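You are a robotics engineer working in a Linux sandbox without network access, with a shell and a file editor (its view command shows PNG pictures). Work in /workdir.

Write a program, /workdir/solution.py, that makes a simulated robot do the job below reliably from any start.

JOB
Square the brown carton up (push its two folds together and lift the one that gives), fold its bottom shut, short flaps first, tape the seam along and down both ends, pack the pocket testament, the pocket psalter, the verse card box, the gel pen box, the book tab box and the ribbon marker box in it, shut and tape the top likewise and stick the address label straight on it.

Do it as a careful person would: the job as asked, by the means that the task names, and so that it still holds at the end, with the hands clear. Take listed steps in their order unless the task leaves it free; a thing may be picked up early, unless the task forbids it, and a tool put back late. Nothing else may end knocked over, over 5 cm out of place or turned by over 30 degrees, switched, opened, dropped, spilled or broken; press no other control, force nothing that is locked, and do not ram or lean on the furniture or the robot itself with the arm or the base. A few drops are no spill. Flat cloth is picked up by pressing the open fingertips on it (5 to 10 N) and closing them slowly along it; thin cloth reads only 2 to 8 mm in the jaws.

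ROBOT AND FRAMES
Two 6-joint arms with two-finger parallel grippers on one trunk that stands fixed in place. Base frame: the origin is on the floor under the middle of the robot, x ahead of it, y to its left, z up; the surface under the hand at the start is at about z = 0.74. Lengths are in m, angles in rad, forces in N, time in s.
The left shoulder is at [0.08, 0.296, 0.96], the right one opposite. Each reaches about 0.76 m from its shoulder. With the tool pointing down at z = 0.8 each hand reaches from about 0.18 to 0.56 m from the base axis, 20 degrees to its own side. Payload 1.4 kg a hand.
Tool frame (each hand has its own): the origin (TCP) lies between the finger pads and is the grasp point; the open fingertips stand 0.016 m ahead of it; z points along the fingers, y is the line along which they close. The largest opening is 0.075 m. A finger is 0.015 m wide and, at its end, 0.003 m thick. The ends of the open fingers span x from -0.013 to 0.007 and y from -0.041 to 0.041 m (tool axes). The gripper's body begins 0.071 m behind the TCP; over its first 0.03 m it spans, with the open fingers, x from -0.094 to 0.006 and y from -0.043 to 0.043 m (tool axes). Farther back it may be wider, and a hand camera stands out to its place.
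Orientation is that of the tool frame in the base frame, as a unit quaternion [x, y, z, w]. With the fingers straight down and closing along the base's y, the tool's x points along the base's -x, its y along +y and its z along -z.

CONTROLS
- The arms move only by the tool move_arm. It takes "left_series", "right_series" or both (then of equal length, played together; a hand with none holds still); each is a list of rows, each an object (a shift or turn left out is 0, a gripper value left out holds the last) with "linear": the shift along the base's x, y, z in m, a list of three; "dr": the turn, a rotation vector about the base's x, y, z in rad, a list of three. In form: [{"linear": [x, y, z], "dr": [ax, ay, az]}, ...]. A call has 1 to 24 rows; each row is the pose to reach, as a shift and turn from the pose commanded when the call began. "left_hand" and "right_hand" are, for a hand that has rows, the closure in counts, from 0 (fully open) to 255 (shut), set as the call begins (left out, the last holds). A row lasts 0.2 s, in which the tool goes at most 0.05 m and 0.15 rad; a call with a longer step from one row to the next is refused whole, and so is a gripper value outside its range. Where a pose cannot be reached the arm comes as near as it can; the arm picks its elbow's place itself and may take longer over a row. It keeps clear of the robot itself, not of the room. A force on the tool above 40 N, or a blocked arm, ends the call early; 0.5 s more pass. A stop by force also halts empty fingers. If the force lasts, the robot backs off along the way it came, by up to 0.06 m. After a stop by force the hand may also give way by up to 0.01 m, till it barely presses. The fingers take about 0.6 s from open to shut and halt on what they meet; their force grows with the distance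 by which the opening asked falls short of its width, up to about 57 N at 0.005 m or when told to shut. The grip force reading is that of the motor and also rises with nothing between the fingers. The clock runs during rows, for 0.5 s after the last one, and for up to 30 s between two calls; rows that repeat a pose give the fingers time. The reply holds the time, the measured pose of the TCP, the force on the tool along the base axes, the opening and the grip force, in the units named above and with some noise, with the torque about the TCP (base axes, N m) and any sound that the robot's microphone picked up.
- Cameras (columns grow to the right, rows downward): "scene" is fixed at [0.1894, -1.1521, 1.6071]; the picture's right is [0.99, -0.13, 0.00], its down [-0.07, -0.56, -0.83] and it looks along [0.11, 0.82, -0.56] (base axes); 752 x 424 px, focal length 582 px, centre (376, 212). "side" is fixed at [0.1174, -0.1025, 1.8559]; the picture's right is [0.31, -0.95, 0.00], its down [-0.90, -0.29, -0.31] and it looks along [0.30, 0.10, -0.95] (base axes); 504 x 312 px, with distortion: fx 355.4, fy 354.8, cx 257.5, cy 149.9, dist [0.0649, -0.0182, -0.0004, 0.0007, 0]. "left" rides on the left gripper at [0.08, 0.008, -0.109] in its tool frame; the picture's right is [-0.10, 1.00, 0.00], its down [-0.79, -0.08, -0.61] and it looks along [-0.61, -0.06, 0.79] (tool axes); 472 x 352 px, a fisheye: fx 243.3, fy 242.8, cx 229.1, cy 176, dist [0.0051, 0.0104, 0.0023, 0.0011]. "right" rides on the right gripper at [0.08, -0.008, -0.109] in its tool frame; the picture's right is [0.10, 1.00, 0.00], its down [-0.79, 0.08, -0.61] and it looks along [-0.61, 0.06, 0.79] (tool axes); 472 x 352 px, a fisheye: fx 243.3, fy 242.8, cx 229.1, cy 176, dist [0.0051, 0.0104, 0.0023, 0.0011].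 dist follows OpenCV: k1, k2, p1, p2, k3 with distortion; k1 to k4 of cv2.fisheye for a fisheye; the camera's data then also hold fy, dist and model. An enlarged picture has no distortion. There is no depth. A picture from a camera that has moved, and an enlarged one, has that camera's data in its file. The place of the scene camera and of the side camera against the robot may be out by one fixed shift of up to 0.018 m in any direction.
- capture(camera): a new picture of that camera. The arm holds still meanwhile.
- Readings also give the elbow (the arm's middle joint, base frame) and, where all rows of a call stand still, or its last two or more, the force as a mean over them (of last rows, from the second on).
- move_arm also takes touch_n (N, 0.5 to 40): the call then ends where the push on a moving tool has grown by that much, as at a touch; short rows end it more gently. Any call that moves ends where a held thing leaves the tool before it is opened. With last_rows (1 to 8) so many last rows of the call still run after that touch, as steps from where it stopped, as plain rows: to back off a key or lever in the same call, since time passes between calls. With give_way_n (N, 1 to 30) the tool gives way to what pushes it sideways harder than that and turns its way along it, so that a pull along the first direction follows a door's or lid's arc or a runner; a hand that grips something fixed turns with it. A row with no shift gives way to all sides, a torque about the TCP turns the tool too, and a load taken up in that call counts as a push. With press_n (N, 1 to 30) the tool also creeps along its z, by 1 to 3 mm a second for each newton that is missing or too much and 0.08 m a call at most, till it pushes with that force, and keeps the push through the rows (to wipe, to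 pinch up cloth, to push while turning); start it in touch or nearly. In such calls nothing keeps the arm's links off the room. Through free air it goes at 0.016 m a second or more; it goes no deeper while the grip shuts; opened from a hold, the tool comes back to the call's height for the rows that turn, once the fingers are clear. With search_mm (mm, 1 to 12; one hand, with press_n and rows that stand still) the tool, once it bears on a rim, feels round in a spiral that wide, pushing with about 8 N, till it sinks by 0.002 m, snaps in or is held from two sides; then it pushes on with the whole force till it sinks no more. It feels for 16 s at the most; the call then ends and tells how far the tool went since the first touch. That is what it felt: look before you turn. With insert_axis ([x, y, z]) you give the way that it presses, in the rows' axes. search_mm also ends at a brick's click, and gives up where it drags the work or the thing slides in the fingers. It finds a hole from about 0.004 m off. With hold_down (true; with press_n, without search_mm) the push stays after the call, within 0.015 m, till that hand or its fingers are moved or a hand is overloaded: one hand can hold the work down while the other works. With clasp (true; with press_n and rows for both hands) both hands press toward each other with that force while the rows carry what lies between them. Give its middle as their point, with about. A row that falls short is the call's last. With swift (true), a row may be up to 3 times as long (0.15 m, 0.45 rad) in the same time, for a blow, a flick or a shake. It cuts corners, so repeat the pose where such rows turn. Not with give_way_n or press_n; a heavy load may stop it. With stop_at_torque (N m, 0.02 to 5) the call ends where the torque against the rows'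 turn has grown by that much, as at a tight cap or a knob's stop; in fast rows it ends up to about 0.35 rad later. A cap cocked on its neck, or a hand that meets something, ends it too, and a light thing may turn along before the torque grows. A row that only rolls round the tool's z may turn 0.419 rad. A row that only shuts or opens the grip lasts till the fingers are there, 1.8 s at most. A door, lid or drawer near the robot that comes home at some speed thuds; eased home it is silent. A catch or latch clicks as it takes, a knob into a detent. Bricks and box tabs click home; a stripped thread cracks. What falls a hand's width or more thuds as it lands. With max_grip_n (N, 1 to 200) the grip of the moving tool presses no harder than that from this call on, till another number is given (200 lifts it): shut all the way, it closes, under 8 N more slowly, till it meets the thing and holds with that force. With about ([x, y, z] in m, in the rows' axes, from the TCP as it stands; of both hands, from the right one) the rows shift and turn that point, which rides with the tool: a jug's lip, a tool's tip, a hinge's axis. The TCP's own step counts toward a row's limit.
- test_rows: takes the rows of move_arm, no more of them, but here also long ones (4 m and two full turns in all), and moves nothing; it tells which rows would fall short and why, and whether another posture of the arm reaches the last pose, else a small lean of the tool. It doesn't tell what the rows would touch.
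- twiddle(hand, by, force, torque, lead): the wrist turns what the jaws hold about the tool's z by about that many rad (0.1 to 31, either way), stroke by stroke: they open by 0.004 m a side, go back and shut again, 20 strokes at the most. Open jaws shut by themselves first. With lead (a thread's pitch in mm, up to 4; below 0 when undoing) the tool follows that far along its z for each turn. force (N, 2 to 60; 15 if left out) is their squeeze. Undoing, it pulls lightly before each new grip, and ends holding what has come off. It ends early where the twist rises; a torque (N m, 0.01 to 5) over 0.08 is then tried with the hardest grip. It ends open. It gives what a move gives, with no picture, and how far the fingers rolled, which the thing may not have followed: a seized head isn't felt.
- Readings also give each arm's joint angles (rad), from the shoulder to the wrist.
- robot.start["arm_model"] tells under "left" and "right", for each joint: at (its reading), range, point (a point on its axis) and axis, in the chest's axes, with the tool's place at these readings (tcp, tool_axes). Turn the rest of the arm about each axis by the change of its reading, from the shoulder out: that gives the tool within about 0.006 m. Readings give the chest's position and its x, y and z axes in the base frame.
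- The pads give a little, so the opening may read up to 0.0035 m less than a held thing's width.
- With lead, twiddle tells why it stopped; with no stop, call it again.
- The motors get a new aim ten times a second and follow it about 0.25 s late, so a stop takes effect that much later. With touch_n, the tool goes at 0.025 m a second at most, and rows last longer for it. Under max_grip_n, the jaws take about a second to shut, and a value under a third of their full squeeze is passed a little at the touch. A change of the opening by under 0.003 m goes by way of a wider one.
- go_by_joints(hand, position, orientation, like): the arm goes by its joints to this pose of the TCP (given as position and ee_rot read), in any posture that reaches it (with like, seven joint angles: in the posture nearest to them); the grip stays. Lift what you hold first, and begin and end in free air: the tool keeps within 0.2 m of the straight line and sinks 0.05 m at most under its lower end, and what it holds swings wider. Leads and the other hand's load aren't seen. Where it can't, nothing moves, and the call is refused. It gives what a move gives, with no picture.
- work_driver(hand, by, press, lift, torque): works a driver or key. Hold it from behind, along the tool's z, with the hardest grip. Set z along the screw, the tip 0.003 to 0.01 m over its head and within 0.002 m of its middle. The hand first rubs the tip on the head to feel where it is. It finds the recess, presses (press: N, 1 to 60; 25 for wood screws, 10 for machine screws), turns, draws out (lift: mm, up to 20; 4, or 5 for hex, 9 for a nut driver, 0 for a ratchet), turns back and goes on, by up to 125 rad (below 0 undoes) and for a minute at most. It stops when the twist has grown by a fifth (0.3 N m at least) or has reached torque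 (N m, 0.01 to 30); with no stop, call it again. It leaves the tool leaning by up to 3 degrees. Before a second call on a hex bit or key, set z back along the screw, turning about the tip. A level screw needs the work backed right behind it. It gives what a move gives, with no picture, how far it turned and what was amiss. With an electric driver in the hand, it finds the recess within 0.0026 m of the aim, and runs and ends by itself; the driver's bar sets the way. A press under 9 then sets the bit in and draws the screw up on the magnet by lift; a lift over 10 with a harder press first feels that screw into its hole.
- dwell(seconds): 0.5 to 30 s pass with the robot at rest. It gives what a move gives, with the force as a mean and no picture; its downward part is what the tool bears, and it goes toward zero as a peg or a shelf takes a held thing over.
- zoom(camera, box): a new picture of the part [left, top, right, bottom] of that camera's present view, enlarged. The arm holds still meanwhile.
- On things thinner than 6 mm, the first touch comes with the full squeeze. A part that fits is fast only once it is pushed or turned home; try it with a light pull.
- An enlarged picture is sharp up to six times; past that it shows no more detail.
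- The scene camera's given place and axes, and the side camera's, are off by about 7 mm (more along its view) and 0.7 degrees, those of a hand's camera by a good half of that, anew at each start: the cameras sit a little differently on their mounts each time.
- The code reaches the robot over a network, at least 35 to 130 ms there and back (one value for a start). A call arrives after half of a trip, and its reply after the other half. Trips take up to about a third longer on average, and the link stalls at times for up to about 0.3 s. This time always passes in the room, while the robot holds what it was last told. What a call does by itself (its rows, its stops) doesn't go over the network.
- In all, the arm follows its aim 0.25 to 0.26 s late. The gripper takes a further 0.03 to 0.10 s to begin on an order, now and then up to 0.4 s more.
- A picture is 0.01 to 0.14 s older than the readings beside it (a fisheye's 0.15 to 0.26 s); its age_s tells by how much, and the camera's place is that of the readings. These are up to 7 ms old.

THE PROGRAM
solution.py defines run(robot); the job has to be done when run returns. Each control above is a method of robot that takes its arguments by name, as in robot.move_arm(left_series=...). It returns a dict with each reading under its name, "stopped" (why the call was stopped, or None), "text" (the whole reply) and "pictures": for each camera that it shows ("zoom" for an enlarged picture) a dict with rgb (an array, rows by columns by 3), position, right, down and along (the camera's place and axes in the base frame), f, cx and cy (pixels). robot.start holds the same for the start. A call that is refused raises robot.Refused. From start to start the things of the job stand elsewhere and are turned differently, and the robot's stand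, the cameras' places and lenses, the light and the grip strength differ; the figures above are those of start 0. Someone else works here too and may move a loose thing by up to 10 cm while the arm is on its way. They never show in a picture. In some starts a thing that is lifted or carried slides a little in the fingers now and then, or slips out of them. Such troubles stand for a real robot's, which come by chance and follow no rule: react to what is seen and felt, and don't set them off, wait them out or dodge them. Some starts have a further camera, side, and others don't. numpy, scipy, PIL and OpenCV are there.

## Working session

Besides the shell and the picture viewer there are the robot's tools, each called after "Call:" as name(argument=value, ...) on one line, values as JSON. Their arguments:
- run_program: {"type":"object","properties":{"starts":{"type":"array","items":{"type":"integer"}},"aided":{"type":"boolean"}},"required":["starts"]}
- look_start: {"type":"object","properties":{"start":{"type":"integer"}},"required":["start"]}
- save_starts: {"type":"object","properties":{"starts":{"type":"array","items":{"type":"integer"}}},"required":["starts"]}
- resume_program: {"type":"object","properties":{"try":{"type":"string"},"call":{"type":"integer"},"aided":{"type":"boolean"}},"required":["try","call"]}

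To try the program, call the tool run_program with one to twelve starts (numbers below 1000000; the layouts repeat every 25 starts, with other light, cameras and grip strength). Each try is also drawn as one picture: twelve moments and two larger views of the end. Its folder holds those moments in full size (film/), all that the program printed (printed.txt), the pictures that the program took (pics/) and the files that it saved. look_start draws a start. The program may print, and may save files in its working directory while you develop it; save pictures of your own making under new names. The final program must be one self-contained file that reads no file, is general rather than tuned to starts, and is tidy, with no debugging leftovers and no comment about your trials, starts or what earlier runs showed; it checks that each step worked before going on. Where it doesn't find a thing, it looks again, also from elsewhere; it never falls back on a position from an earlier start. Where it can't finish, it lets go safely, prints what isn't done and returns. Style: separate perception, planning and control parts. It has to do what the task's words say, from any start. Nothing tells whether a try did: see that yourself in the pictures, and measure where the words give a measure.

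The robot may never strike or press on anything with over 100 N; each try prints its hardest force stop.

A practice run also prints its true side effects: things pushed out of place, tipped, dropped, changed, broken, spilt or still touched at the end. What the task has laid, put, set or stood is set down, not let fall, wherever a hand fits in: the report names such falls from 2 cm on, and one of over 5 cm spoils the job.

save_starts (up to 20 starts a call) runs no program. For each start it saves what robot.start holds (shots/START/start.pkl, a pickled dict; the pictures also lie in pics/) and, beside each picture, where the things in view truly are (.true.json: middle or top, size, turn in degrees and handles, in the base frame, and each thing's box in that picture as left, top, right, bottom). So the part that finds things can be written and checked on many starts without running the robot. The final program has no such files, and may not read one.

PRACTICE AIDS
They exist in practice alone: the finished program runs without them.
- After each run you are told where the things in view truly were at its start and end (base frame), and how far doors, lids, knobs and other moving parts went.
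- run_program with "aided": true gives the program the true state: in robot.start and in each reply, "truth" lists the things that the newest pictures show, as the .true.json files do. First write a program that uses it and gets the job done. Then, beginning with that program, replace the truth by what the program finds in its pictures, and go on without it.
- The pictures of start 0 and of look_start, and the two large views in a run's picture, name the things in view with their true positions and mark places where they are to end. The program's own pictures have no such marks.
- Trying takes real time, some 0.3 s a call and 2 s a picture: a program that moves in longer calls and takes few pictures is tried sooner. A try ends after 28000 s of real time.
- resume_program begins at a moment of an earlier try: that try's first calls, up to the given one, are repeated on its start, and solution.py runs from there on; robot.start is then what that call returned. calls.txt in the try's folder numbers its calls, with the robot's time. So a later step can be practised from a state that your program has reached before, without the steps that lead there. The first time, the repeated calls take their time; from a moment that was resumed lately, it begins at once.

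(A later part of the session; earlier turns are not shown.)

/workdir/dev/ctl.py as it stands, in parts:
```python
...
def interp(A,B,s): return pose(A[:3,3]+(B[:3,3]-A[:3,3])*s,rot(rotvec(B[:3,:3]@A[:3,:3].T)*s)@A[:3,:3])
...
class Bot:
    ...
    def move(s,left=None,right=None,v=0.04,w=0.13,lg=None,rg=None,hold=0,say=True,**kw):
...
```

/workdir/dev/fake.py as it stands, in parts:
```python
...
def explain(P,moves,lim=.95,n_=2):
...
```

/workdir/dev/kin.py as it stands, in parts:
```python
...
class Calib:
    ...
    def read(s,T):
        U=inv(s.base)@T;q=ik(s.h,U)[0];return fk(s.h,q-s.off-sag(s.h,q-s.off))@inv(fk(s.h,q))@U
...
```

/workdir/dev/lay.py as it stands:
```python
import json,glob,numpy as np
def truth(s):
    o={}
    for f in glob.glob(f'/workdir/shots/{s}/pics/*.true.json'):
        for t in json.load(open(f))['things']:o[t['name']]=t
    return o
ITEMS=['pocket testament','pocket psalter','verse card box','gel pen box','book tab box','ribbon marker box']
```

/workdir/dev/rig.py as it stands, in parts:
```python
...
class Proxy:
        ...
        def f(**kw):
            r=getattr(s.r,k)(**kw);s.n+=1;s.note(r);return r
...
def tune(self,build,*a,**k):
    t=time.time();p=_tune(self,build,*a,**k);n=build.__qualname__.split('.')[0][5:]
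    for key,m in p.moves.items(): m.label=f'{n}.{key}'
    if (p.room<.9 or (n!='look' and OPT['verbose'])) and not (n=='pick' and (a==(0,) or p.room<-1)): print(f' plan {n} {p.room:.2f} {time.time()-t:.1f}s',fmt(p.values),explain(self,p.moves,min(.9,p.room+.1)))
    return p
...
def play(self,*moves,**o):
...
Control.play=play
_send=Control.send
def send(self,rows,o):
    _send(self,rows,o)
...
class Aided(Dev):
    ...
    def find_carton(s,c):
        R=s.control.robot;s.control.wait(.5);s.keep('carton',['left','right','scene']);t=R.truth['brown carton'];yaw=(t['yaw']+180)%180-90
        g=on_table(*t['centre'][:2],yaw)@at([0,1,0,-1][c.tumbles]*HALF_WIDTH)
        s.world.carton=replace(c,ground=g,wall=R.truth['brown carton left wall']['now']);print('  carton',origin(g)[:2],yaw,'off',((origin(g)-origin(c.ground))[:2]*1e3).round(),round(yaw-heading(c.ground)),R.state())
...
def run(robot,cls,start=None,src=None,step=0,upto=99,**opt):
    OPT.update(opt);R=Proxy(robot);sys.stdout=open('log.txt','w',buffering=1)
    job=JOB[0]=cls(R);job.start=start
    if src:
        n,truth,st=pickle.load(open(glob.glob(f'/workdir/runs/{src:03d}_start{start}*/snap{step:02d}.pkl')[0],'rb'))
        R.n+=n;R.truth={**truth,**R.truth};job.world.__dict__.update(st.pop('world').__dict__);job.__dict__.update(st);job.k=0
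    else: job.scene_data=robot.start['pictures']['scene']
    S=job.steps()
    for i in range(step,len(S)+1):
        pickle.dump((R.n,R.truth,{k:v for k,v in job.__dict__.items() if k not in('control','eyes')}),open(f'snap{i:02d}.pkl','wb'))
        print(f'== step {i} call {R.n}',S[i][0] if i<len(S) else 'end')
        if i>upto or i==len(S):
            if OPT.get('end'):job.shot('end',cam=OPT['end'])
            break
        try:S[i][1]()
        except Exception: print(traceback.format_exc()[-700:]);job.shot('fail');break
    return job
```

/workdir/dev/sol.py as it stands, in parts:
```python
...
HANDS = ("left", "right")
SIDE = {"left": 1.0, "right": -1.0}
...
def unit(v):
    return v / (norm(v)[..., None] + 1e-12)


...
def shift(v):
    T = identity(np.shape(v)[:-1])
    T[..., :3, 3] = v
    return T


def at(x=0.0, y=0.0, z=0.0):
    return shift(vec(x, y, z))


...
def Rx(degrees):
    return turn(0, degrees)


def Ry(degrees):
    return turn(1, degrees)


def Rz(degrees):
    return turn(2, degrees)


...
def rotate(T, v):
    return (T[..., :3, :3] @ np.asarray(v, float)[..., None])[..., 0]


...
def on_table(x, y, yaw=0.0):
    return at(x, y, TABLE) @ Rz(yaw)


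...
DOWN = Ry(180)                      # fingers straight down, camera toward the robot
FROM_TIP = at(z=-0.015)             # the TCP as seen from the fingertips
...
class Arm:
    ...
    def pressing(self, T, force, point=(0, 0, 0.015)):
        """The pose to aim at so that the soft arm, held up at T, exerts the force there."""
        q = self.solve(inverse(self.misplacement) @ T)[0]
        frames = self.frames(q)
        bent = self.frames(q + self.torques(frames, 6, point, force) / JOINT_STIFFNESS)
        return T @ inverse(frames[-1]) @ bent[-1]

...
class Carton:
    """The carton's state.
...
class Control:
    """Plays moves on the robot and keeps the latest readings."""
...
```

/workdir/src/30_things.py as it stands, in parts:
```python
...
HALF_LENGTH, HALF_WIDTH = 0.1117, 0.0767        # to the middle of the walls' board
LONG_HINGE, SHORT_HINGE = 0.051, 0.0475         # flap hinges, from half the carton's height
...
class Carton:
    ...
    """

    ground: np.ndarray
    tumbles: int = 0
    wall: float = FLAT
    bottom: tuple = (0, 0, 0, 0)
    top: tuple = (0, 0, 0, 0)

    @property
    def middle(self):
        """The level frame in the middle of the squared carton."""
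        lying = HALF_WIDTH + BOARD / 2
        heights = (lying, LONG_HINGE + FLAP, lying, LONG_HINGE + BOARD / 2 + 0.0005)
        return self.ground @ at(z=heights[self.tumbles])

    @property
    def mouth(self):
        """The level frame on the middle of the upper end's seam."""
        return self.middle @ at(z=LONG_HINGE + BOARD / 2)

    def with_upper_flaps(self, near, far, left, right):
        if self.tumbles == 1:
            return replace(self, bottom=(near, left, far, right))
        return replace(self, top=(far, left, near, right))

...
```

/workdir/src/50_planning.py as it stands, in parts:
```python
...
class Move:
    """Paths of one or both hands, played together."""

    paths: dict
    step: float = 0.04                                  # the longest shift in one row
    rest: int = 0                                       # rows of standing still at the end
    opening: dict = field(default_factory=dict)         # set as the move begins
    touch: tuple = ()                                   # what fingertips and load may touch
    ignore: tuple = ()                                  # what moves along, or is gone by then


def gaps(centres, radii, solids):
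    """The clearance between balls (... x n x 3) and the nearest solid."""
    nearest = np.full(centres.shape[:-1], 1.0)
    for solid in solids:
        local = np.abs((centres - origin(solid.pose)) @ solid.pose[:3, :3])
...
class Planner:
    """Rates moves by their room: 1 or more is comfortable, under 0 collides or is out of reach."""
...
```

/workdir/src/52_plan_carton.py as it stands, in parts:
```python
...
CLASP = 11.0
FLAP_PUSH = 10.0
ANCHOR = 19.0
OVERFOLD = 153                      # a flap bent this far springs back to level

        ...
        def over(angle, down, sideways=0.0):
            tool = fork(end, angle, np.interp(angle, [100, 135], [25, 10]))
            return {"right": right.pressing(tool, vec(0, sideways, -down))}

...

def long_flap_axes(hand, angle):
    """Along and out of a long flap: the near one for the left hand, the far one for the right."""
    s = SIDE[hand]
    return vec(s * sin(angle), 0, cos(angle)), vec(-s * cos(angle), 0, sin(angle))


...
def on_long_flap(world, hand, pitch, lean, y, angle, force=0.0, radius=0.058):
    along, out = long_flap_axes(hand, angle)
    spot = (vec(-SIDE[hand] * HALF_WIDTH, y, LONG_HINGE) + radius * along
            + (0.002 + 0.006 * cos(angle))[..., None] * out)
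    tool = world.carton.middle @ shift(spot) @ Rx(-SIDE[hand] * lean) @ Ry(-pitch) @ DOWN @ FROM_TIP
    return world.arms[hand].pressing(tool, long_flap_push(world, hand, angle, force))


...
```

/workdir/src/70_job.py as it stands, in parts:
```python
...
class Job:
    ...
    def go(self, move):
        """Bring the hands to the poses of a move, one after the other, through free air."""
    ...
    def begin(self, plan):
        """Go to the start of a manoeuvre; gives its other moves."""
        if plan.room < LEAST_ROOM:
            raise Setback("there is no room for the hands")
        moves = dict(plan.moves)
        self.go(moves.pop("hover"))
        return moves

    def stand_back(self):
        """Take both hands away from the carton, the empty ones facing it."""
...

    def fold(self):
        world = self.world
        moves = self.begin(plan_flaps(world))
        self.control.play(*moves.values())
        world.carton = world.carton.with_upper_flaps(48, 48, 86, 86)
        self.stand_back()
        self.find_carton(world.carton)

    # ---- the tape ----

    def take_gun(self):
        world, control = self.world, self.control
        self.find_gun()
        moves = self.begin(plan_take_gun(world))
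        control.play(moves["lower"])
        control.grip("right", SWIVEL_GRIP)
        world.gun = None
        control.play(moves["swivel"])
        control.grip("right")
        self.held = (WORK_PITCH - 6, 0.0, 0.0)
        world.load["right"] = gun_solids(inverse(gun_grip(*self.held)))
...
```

View /workdir/view/a.png

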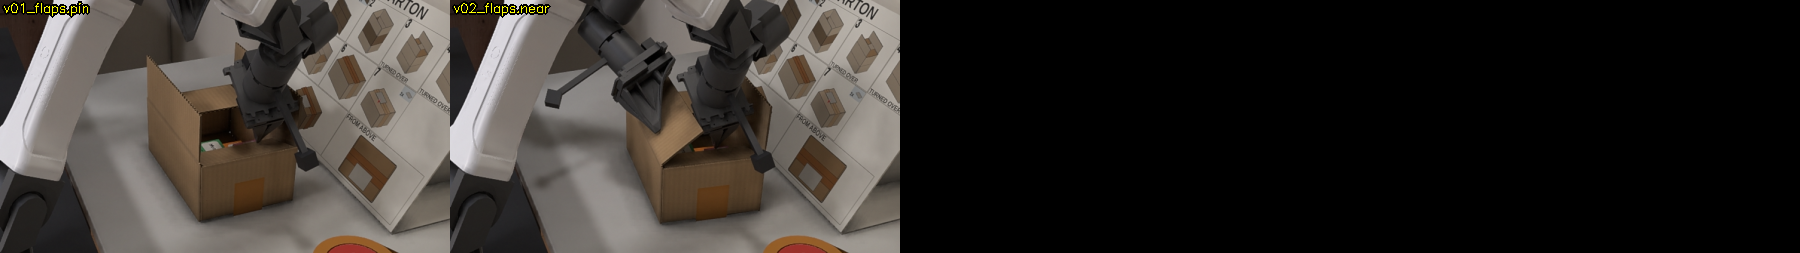

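```bash
cd /workdir
python3 - <<'E'
p='src/52_plan_carton.py';s=open(p).read()
a=s.index('def long_flap_axes')
s=s[:a]+'''def plan_short_flaps(world):
    """Fold the short flaps in.

    A short flap stays level only if it is bent far into the carton. Over the goods there is no
    room for that, so there the right one is pinned down until the near flap covers it.
    """
    work = dict(ignore=("carton", "packed"))
    left, right = (partial(on_short_flap, world, hand) for hand in HANDS)
    fold, bend, back = np.linspace(-5, 108, 10), np.linspace(117, OVERFOLD, 5), [130, 110, 90, 90]
    out = at(z=[0, 0, 0, 0.105])

    def build(pin_x, pin_lean):
        moves = {"hover": Move({"left": at(y=0.03) @ left(0), "right": at(y=-0.03) @ right(0)},
                               opening=dict.fromkeys(HANDS, 0.0)),
                 "fold": Move({"left": left(fold, 3.5), "right": right(fold, 3.5)}, 0.01, **work)}
        if not world.packed:
            return {**moves,
                    "bend": Move({"left": left(bend, 3.5), "right": right(bend, 3.5)}, 0.012, 25, **work),
                    "out": Move({"left": out @ left(back), "right": out @ right(back)}, 0.03, **work)}
        pin = partial(right, x=pin_x, radius=0.055, attitude=Rx(pin_lean) @ Ry(-5) @ Rz(90))
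        return {**moves,
                "bend": Move({"left": left(bend, 3.5)}, 0.012, 25, **work),
                "out": Move({"left": out @ left(back), "right": at(z=[0, 0, 0.04, 0.08]) @ right([80, 55, 55, 55])},
                            0.03, **work),
                "turn": Move({"right": at(z=[0.08, 0]) @ pin(52)}, **work),
                "pin": Move({"right": pin([70, 90, 109, 109], [0, 2, 3, 12])}, 0.012, **work),
                "unpin": Move({"right": at(z=[0.01, 0.06, 0.125]) @ pin(109)}, 0.02, **work)}

    return Planner(world).tune(build, 30, pin_x=(0.028, 0.02, 0.04), pin_lean=(25, 12, 38))


def plan_long_flaps(world):
    """Each hand grips a long flap by its end, the left the near one, and rolls it over.

    The flaps spring back to lean toward each other like a roof.
    """
    work = dict(ignore=("carton", "packed"))
    first = dict(zip(HANDS, world.carton.upper_flaps))

    def build(left, right):
        def hands(angle, outward=0.0, along=0.0):
            paths = {}
            for hand, lean in (("left", left), ("right", right)):
                s = SIDE[hand]
                flap = (world.carton.middle @ at(-s * HALF_WIDTH, 0, LONG_HINGE)
                        @ Ry(s * np.maximum(angle, first[hand])))
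                paths[hand] = (flap @ at(0, s * (0.081 + outward), 0.048 + along) @ Rx(-s * lean)
                               @ Rz(-s * 90) @ DOWN @ FROM_TIP)
            return paths

        return {"hover": Move(hands(0, 0.02, 0.05), opening=dict.fromkeys(HANDS, 0.04)),
                "straddle": Move(hands(0), 0.015, **work),
                "pinch": Move(hands(0), rest=4, opening=dict.fromkeys(HANDS, 0.0), **work),
                "roll": Move(hands(np.linspace(0, 88, 12)), 0.008, 25, **work),
                "back": Move(hands(np.linspace(80, ROOF, 4)), 0.012, **work),
                "open": Move(hands(ROOF), rest=2, opening=dict.fromkeys(HANDS, 0.025), **work),
                "free": Move(hands(ROOF, 0.035, 0.04), 0.015, **work)}

    return Planner(world).tune(build, left=(70, 55, 85), right=(70, 55, 85))
'''
s=s.replace("FLAP_PUSH = 10.0\nANCHOR = 19.0\n","ROOF = 46                           # the angle at which folded long flaps come to rest\n")
open(p,'w').write(s)
p='src/30_things.py';s=open(p).read()
s=s.replace('''    def with_upper_flaps(''','''    @property
    def upper_flaps(self):
        """The angles of the near, far, left and right flaps of the end that is up."""
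        front, left, back, right = self.bottom if self.tumbles == 1 else self.top
        return (front, back, left, right) if self.tumbles == 1 else (back, front, left, right)

    def with_upper_flaps(''')
open(p,'w').write(s)
p='src/50_planning.py';s=open(p).read()
s=s.replace('''# what moves along, or is gone by then
''','''# what moves along, or is gone by then

    def of(self, hand):
        """One hand's share of the move."""
        return replace(self, paths={hand: self.paths[hand]},
                       opening={h: width for h, width in self.opening.items() if h == hand})
''')
open(p,'w').write(s)
p='src/70_job.py';s=open(p).read()
a=s.index('    def fold(');b=s.index('    # ---- the tape')
s=s[:a]+'''    def fold(self):
        world, control = self.world, self.control
        moves = self.begin(plan_short_flaps(world))
        unpin = moves.pop("unpin", None)
        control.play(*moves.values())
        world.carton = world.carton.with_upper_flaps(0, 0, 90, 90)
        hover, *moves = plan_long_flaps(world).moves.values()
        if unpin:
            self.go(hover.of("left"))
            control.play(*(move.of("left") for move in moves[:3]), unpin)
            self.go(hover.of("right"))
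            control.play(*(move.of("right") for move in moves[:3]), *moves[3:])
        else:
            self.go(hover)
            control.play(*moves)
        world.carton = world.carton.with_upper_flaps(ROOF, ROOF, 86, 86)
        self.stand_back()
        self.find_carton(world.carton)

'''+s[b:]
open(p,'w').write(s)
p='dev/rig.py';s=open(p).read()
s=s.replace("_send=Control.send\n","""_of=Move.of
def of(m,h):
    n=_of(m,h)
    if hasattr(m,'label'):n.label=m.label
    return n
Move.of=of
_send=Control.send
""").replace("print(traceback.format_exc()[-700:])","print('FAIL',[f'{f.name}:{f.lineno}' for f in traceback.extract_tb(sys.exc_info()[2])][1:],repr(sys.exc_info()[1]))")
open(p,'w').write(s)
E
tools/sol "rig.Aided,10,57,16,22,shots=('long_flaps.roll','long_flaps.free','strip.off','label.press','label.free'),side_shots=('strip.off',),end='side'"; tools/dry
```

```text
 plan short_flaps 1.28 0.0s pin_x=0.028 pin_lean=25
 plan long_flaps -1.67 3.3s left=82.2 right=81.6 roll:r.joint[11]=-1.67[  2  58  45 -98 -80 -93]
 plan take_gun 1.22 0.0s pitch=20 rear=62 slide=0
 plan tack 0.04 4.5s hold_y=0.0703 hold_lean=39.9 start_y=-0.0507 run_tilt=25 end_tilt=57 cut:r.free[0]=0.04
 plan strip 0.04 6.1s hold_y=0.0691 hold_yaw=-49 hold_lean=72 start_tilt=12.1 run_tilt=43.5 end_tilt=56.3 cut:r.free[0]=0.04
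 plan put_gun 1.21 0.0s pitch=20 rear=62 slide=0
 plan peel 2.89 0.0s pitch=30 yaw=0
 plan label 0.88 3.8s y=-0.03 lean=39.9 forward=-2.57 lay:r.work[2]=0.88
```

```bash
cd /workdir; cat > dev/t20.py <<'E'
from fake import *
import sol
n,t,st=pickle.load(open('/workdir/runs/057_start10/snap16.pkl','rb'));w=st['world']
B=[];tune=Planner.tune;Planner.tune=lambda s,b,*a,**k:B.append((s,b))
for tb,x,y,yaw in((3,.42,-.03,2),(3,.36,-.03,-8),(3,.48,.03,5),(1,.4,-.05,3)):
    w.carton=Carton(on_table(x,y,yaw),tb,90);plan_long_flaps(w);P,b=B[-1]
    for l in (55,62,70,76): m=b(l,l);print(tb,x,l,explain(P,m,.6,3))
E
tools/py dev/t20.py | sed 's/  */ /g'
```

```text
3 0.42 55 roll:l.joint[11]=-11.48[-16 103 -77 154 69 84] roll:l.self[11]=0.33 roll:r.joint[11]=-4.51[ 13 60 58 -114 -46 -91]
3 0.42 62 roll:l.joint[11]=-11.33[-14 103 -77 153 75 84] roll:l.self[11]=0.58 roll:r.joint[11]=-3.86[ 9 59 55 -110 -57 -92]
3 0.42 70 roll:l.joint[11]=-8.27[-13 89 -47 135 82 82] roll:r.joint[11]=-2.95[ 5 58 51 -105 -68 -92] back:l.joint[0]=-2.62[-13 75 -30 103 81 60]
3 0.42 76 roll:l.joint[11]=0.36[-12 58 22 -50 86 -66] roll:r.joint[11]=-2.16[ 3 58 47 -100 -76 -93] back:r.joint[0]=0.05[ 3 51 49 -88 -76 -92]
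3 0.36 55 roll:l.joint[11]=-11.53[-19 103 -77 154 63 85] roll:l.self[11]=0.40 roll:r.joint[11]=-9.46[ 26 73 72 -142 -22 -90]
3 0.36 62 roll:l.joint[11]=-9.51[-17 93 -55 143 68 85] roll:r.joint[11]=-9.08[ 19 72 72 -140 -36 -91] roll:r.free[11]=-1.31
3 0.36 70 roll:l.joint[11]=-7.78[-16 85 -37 133 74 86] roll:r.joint[11]=-8.23[ 12 69 70 -135 -51 -91] roll:r.free[11]=-0.52
3 0.36 76 roll:l.joint[11]=-6.81[-15 81 -27 127 79 86] roll:r.joint[11]=-7.41[ 8 67 67 -130 -61 -91] roll:r.free[11]=0.20
3 0.48 55 hover:r.joint[0]=-1.24[ 12 70 -76 89 -56 -79] straddle:r.joint[0]=0.13[ 14 71 -67 76 -55 -76] straddle:r.free[0]=0.56
3 0.48 62 hover:r.joint[0]=-0.67[ 10 71 -76 87 -63 -80] straddle:r.free[0]=0.15 pinch:r.free[0]=0.15
3 0.48 70 hover:r.joint[0]=-0.06[ 9 74 -76 85 -71 -81] straddle:r.free[0]=-0.30 pinch:r.free[0]=-0.30
3 0.48 76 hover:r.joint[0]=0.38[ 7 68 -61 75 -77 -81] hover:r.free[0]=0.32 straddle:r.free[0]=-0.63
1 0.4 55 hover:r.joint[0]=-0.34[ 4 39 -39 90 -56 -90] roll:l.joint[11]=-12.00[-19 92 -69 157 73 84] roll:l.self[11]=-0.11
1 0.4 62 hover:r.joint[0]=-0.38[ 2 40 -36 90 -63 -94] roll:l.joint[11]=-9.43[-17 79 -43 142 79 82] roll:r.joint[11]=-1.60[ 5 36 66 -97 -62 -92]
1 0.4 70 hover:r.joint[0]=-0.93[ -1 42 -34 93 -71 -101] roll:l.joint[11]=-2.23[-16 63 -19 101 86 49] roll:r.joint[11]=-0.71[ 1 36 61 -92 -73 -93]
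1 0.4 76 hover:r.joint[0]=-2.09[ -2 45 -35 100 -76 -110] roll:r.joint[11]=0.19[ -1 37 57 -87 -81 -95] free:r.joint[0]=-3.07[ -7 13 26 49 -81 -136]
```

```bash
cd /workdir
python3 - <<'E'
p='src/52_plan_carton.py';s=open(p).read()
a=s.index('def plan_long_flaps')
s=s[:a]+'''def on_long_flap(world, hand, y, attitude, angle, force=0.0):
    """The left fingers on the near long flap, or the right ones on the far one.

    A fingertip would slide down a steep flap and shove the carton away. So a slanted flank of the
    fingers bears on the free edge, until the flap is flat enough for the tip to take over.
    """
    s, angle, middle = SIDE[hand], np.asarray(angle, float), world.carton.middle
    along, out = vec(s * sin(angle), 0, cos(angle)), vec(-s * cos(angle), 0, sin(angle))
    flank = unit(rotate(attitude, FLANKS[hand]) * (1, 0, 1))
    overlap = np.interp(angle, [0, 25], [0.032, 0.022])[..., None]
    tip = FLAP * along - overlap * flank + vec(-s * 0.004, 0, 0.003)
    tip += out * np.maximum(0.003 - (tip * out).sum(-1, keepdims=True), 0)
    steep = np.maximum(np.degrees(np.arccos(flank[..., 2])) - 8, angle)
    push = vec(s * cos(steep), 0, -sin(steep)) * (np.clip(angle / 18, 0, 1) * force)[..., None]
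    tool = middle @ at(-s * HALF_WIDTH, y, LONG_HINGE) @ shift(tip) @ attitude @ FROM_TIP
    return world.arms[hand].pressing(tool, rotate(middle, push))


def plan_long_flaps(world):
    """Fold the long flaps down; they spring back to lean toward each other like a roof."""
    work = dict(ignore=("carton", "packed"))

    def build(near_pitch, near_lean, far_pitch, far_lean):
        def hands(angle, force=0.0, lift=0.0):
            pitch = np.interp(angle, [45, 90], [near_pitch, 25])
            near = on_long_flap(world, "left", 0.012, Rx(-near_lean) @ Ry(-pitch) @ DOWN, angle, force)
            far = on_long_flap(world, "right", -0.025, Rx(far_lean) @ Ry(-far_pitch) @ Rz(20) @ DOWN,
                               angle, force * np.interp(angle, [35, 55], [0.75, 1]))
            return {"left": at(z=lift) @ near, "right": at(z=lift) @ far}

        return {"hover": Move(hands(-12, lift=0.045), opening=dict.fromkeys(HANDS, 0.0)),
                "lower": Move(hands(-12), 0.015, **work),
                "fold": Move(hands(np.linspace(0, 90, 11), FLAP_PUSH), 0.008, **work),
                "press": Move(hands(90, FLAP_PUSH + 5), 0.008, 20, **work),
                "free": Move(hands([75, 60, 45, 35, 35], lift=[0, 0, 0, 0.01, 0.06]), 0.015, **work)}

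    return Planner(world).tune(build, 100, near_pitch=(3, -3, 9), near_lean=(46, 38, 54),
                               far_pitch=(32, 26, 38), far_lean=(52, 45, 60))
'''
s=s.replace("ROOF = 46 ","FLAP_PUSH = 9.5\nFLANKS = {\"left\": (-0.69, 0.17, -0.7), \"right\": (0, -0.15, -0.99)}     # in the tool frame\nROOF = 48 ")
open(p,'w').write(s)
p='src/70_job.py';s=open(p).read()
s=s.replace('''control.play(*(move.of("left") for move in moves[:3]), unpin)''','''control.play(*(replace(move.of("left"), rest=0) for move in moves[:3]), unpin)''')
open(p,'w').write(s)
E
tools/sol "rig.Aided,10,45,3,3"; tools/dry
tools/sol "rig.Aided,10,57,16,16,tips=1,trace={'long_flaps.fold':4},shots=('long_flaps.lower','long_flaps.press')"; tools/dry
```

```text
 plan short_flaps 1.33 0.0s pin_x=0.028 pin_lean=25
 plan long_flaps 1.10 0.0s near_pitch=3 near_lean=46 far_pitch=32 far_lean=52

 plan short_flaps 1.28 0.0s pin_x=0.028 pin_lean=25
 plan long_flaps 1.13 0.0s near_pitch=3 near_lean=46 far_pitch=32 far_lean=52
```

Call:
resume_program(try="057_start10", call=267, aided=true)

```text
start 10: the program ran to its end; ended at 724 s after 25 calls; force stops 1, the hardest at 43 N; side effects: kit carton back top is still touched; kit carton front top is still touched; picture: runs/060_start10/film.png
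truly, at the start (base frame, m): brown carton middle [0.387, -0.009, 0.742], turned -100.0 degrees; pocket testament middle [0.304, 0.186, 0.752], turned -78.0 degrees; brown carton inside top [0.343, -0.001, 0.818], turned -100.0 degrees; pocket psalter middle [0.255, 0.299, 0.749], turned 80.0 degrees; verse card box middle [0.423, 0.167, 0.752], turned -91.0 degrees; gel pen box middle [0.547, 0.259, 0.751], turned -179.0 degrees; book tab box middle [0.431, 0.303, 0.75], turned -149.0 degrees; ribbon marker box middle [0.648, 0.311, 0.75], turned -68.0 degrees; address label middle [0.446, -0.493, 0.815], turned -92.0 degrees; brown carton back bottom flap middle [0.274, -0.142, 0.751], turned to 0.0 degrees (shut 90.0, open 0.0); brown carton front bottom flap middle [0.3, 0.006, 0.742], turned to 0.0 degrees (shut 90.0, open 0.0); brown carton left bottom flap middle [0.309, 0.04, 0.748], turned to 0.0 degrees (shut 90.0, open 0.0); brown carton right bottom flap middle [0.272, -0.177, 0.744], turned to -0.0 degrees (shut 90.0, open 0.0); brown carton back wall middle [0.362, -0.157, 0.751], turned to 178.0 degrees (shut 90.0, open 0.0); brown carton left wall middle [0.393, 0.026, 0.748], turned to 2.0 degrees (shut 90.0, open 0.0); brown carton right wall middle [0.356, -0.192, 0.744], turned to 2.0 degrees (shut 90.0, open 0.0)
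truly, at the end (base frame, m): brown carton middle [0.503, -0.032, 0.792], turned -91.0 degrees; pocket testament middle [0.395, -0.093, 0.759], turned 179.0 degrees; brown carton inside top [0.426, -0.031, 0.748], turned -91.0 degrees; pocket psalter middle [0.397, -0.086, 0.78], turned -1.0 degrees; verse card box middle [0.396, -0.08, 0.801], turned 178.0 degrees; gel pen box middle [0.462, -0.062, 0.758], turned 176.0 degrees; book tab box middle [0.458, -0.09, 0.799], turned 177.0 degrees; ribbon marker box middle [0.463, -0.088, 0.779], turned 178.0 degrees; address label middle [0.446, -0.493, 0.815], turned -92.0 degrees; brown carton back top flap middle [0.387, -0.026, 0.85], turned to 79.0 degrees (shut 90.0, open 0.0); brown carton front top flap middle [0.48, -0.032, 0.874], turned to 36.3 degrees (shut 90.0, open 0.0); brown carton left top flap middle [0.426, 0.045, 0.839], turned to 90.0 degrees (shut 90.0, open 0.0); brown carton back wall middle [0.349, -0.026, 0.792], turned to 88.3 degrees (shut 90.0, open 0.0); brown carton right top flap middle [0.426, -0.103, 0.84], turned to 88.6 degrees (shut 90.0, open 0.0); brown carton back bottom flap middle [0.388, -0.026, 0.742], turned to 90.1 degrees (shut 90.0, open 0.0); brown carton left wall middle [0.428, 0.083, 0.792], turned to 91.7 degrees (shut 90.0, open 0.0)
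truly, parts that move: brown carton back bottom flap turns from 90 (shut) to 0 (open) degrees: 0 at the start, 0 to 90.1 on the way, 90.1 at the end; brown carton front bottom flap turns from 90 (shut) to 0 (open) degrees: 0 at the start, 0 to 90.1 on the way, 90.1 at the end; brown carton left bottom flap turns from 90 (shut) to 0 (open) degrees: 0 at the start, 0 to 89.9 on the way, 89.9 at the end; brown carton right bottom flap turns from 90 (shut) to 0 (open) degrees: -0 at the start, -0 to 89.9 on the way, 89.7 at the end; brown carton back wall turns from 90 (shut) to 0 (open) degrees: 178 at the start, 88.2 to 178 on the way, 88.3 at the end; brown carton left wall turns from 90 (shut) to 0 (open) degrees: 2 at the start, 2 to 91.8 on the way, 91.7 at the end; brown carton right wall turns from 90 (shut) to 0 (open) degrees: 2 at the start, 2 to 91.8 on the way, 91.8 at the end; brown carton right top flap turns from 90 (shut) to 0 (open) degrees: -1.5 at the start, -1.5 to 109.1 on the way, 88.6 at the end
```

```bash
cd /workdir; W=250 tools/log | sed 's/[lr]:e\[[^]]*\]//g; s/carton\[/[/; s/,0.79[0-9]//; s/ t90//' | uniq | tail -n +8; tools/v 4 450 'v*.[lp]*'
```

```text
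 plan long_flaps 1.13 0.0s near_pitch=3 near_lean=46 far_pitch=32 far_lean=52 
 #281 710s short_flaps.unpin  F[0 0 -2] TIP[-27 12 -3][28 -59 103] | [0.501,-0.032] y-90.0
 #283 714s long_flaps.lower  F[0 1 2] TIP[-27 11 -3][119 -24 56] | [0.501,-0.032] y-90.0
 .  F[9 1 -1] TIP[-27 11 -3][97 -24 55] [0.501,-0.032] y-90.0 ft=8
 .  F[10 2 1] TIP[-27 11 -3][79 -24 51] [0.501,-0.032] y-90.0 ft=20
 .  F[10 2 0] TIP[-27 11 -3][53 -26 42] [0.501,-0.032] y-90.0 ft=39
 .  F[11 0 6] TIP[-28 11 -3][51 -27 41] [0.501,-0.034] y-91.0 ft=39
 .  F[6 -5 16] TIP[-28 11 -3][47 -27 38] [0.501,-0.034] y-91.0 ft=41
 .  F[-6 -14 31] TIP[-28 11 -3][48 -27 33] [0.501,-0.034] y-91.0 ft=42
 #291 724s long_flaps.fold  F[-5 -3 9] TIP[-23 2 10][59 -20 58] | [0.503,-0.032] y-91.0 bt=79 ft=36
FAIL ['fold:1326','play:41','play:1199','send:61','send:1216'] Setback('stopped in row 1 (right hand): the force on the tool passed its limit at 43 N (the readings are from after the stop); the commanded pose is now the measured one')
```

View /workdir/view/a.png

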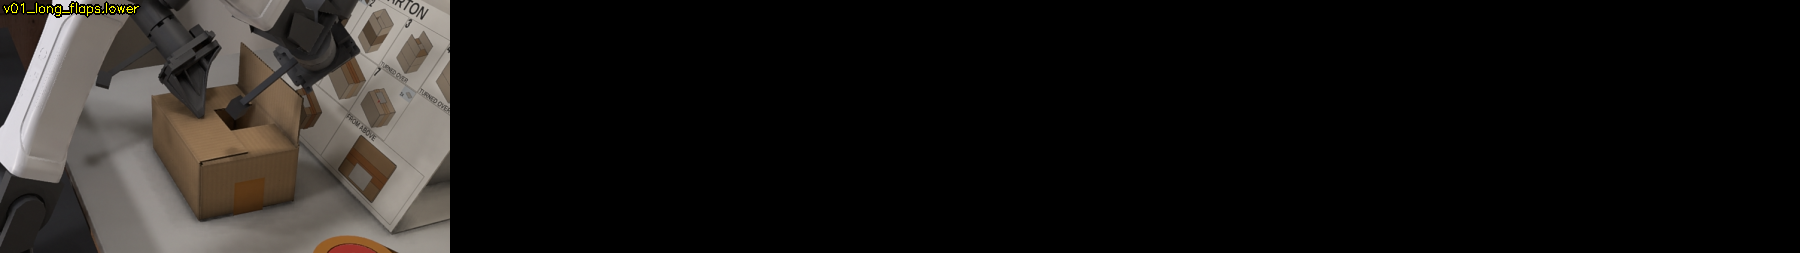

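```bash
cd /workdir; wc -l src/*.py dev/*.py; ls tools
```

```text
    23 src/00_head.py
   124 src/10_geometry.py
   141 src/20_arm.py
   160 src/30_things.py
     4 src/40_perception.py
   173 src/50_planning.py
   230 src/52_plan_carton.py
   134 src/54_plan_tape.py
   143 src/56_plan_goods.py
    78 src/60_control.py
   190 src/70_job.py
   107 dev/ctl.py
    23 dev/dry.py
    29 dev/fake.py
    31 dev/feas.py
    64 dev/kin.py
     7 dev/lay.py
   134 dev/rig.py
  1420 dev/sol.py
   108 dev/steps.py
    33 dev/t1.py
    18 dev/t10.py
    15 dev/t11.py
    14 dev/t12.py
    18 dev/t13.py
    10 dev/t14.py
    19 dev/t19.py
    28 dev/t2.py
     7 dev/t20.py
    23 dev/t3.py
    17 dev/t4.py
    15 dev/t5.py
     9 dev/t6.py
    18 dev/t7.py
    19 dev/t8.py
    18 dev/t9.py
    85 dev/vis.py
  3689 total
build
dry
log
mont.py
py
sol
v
```

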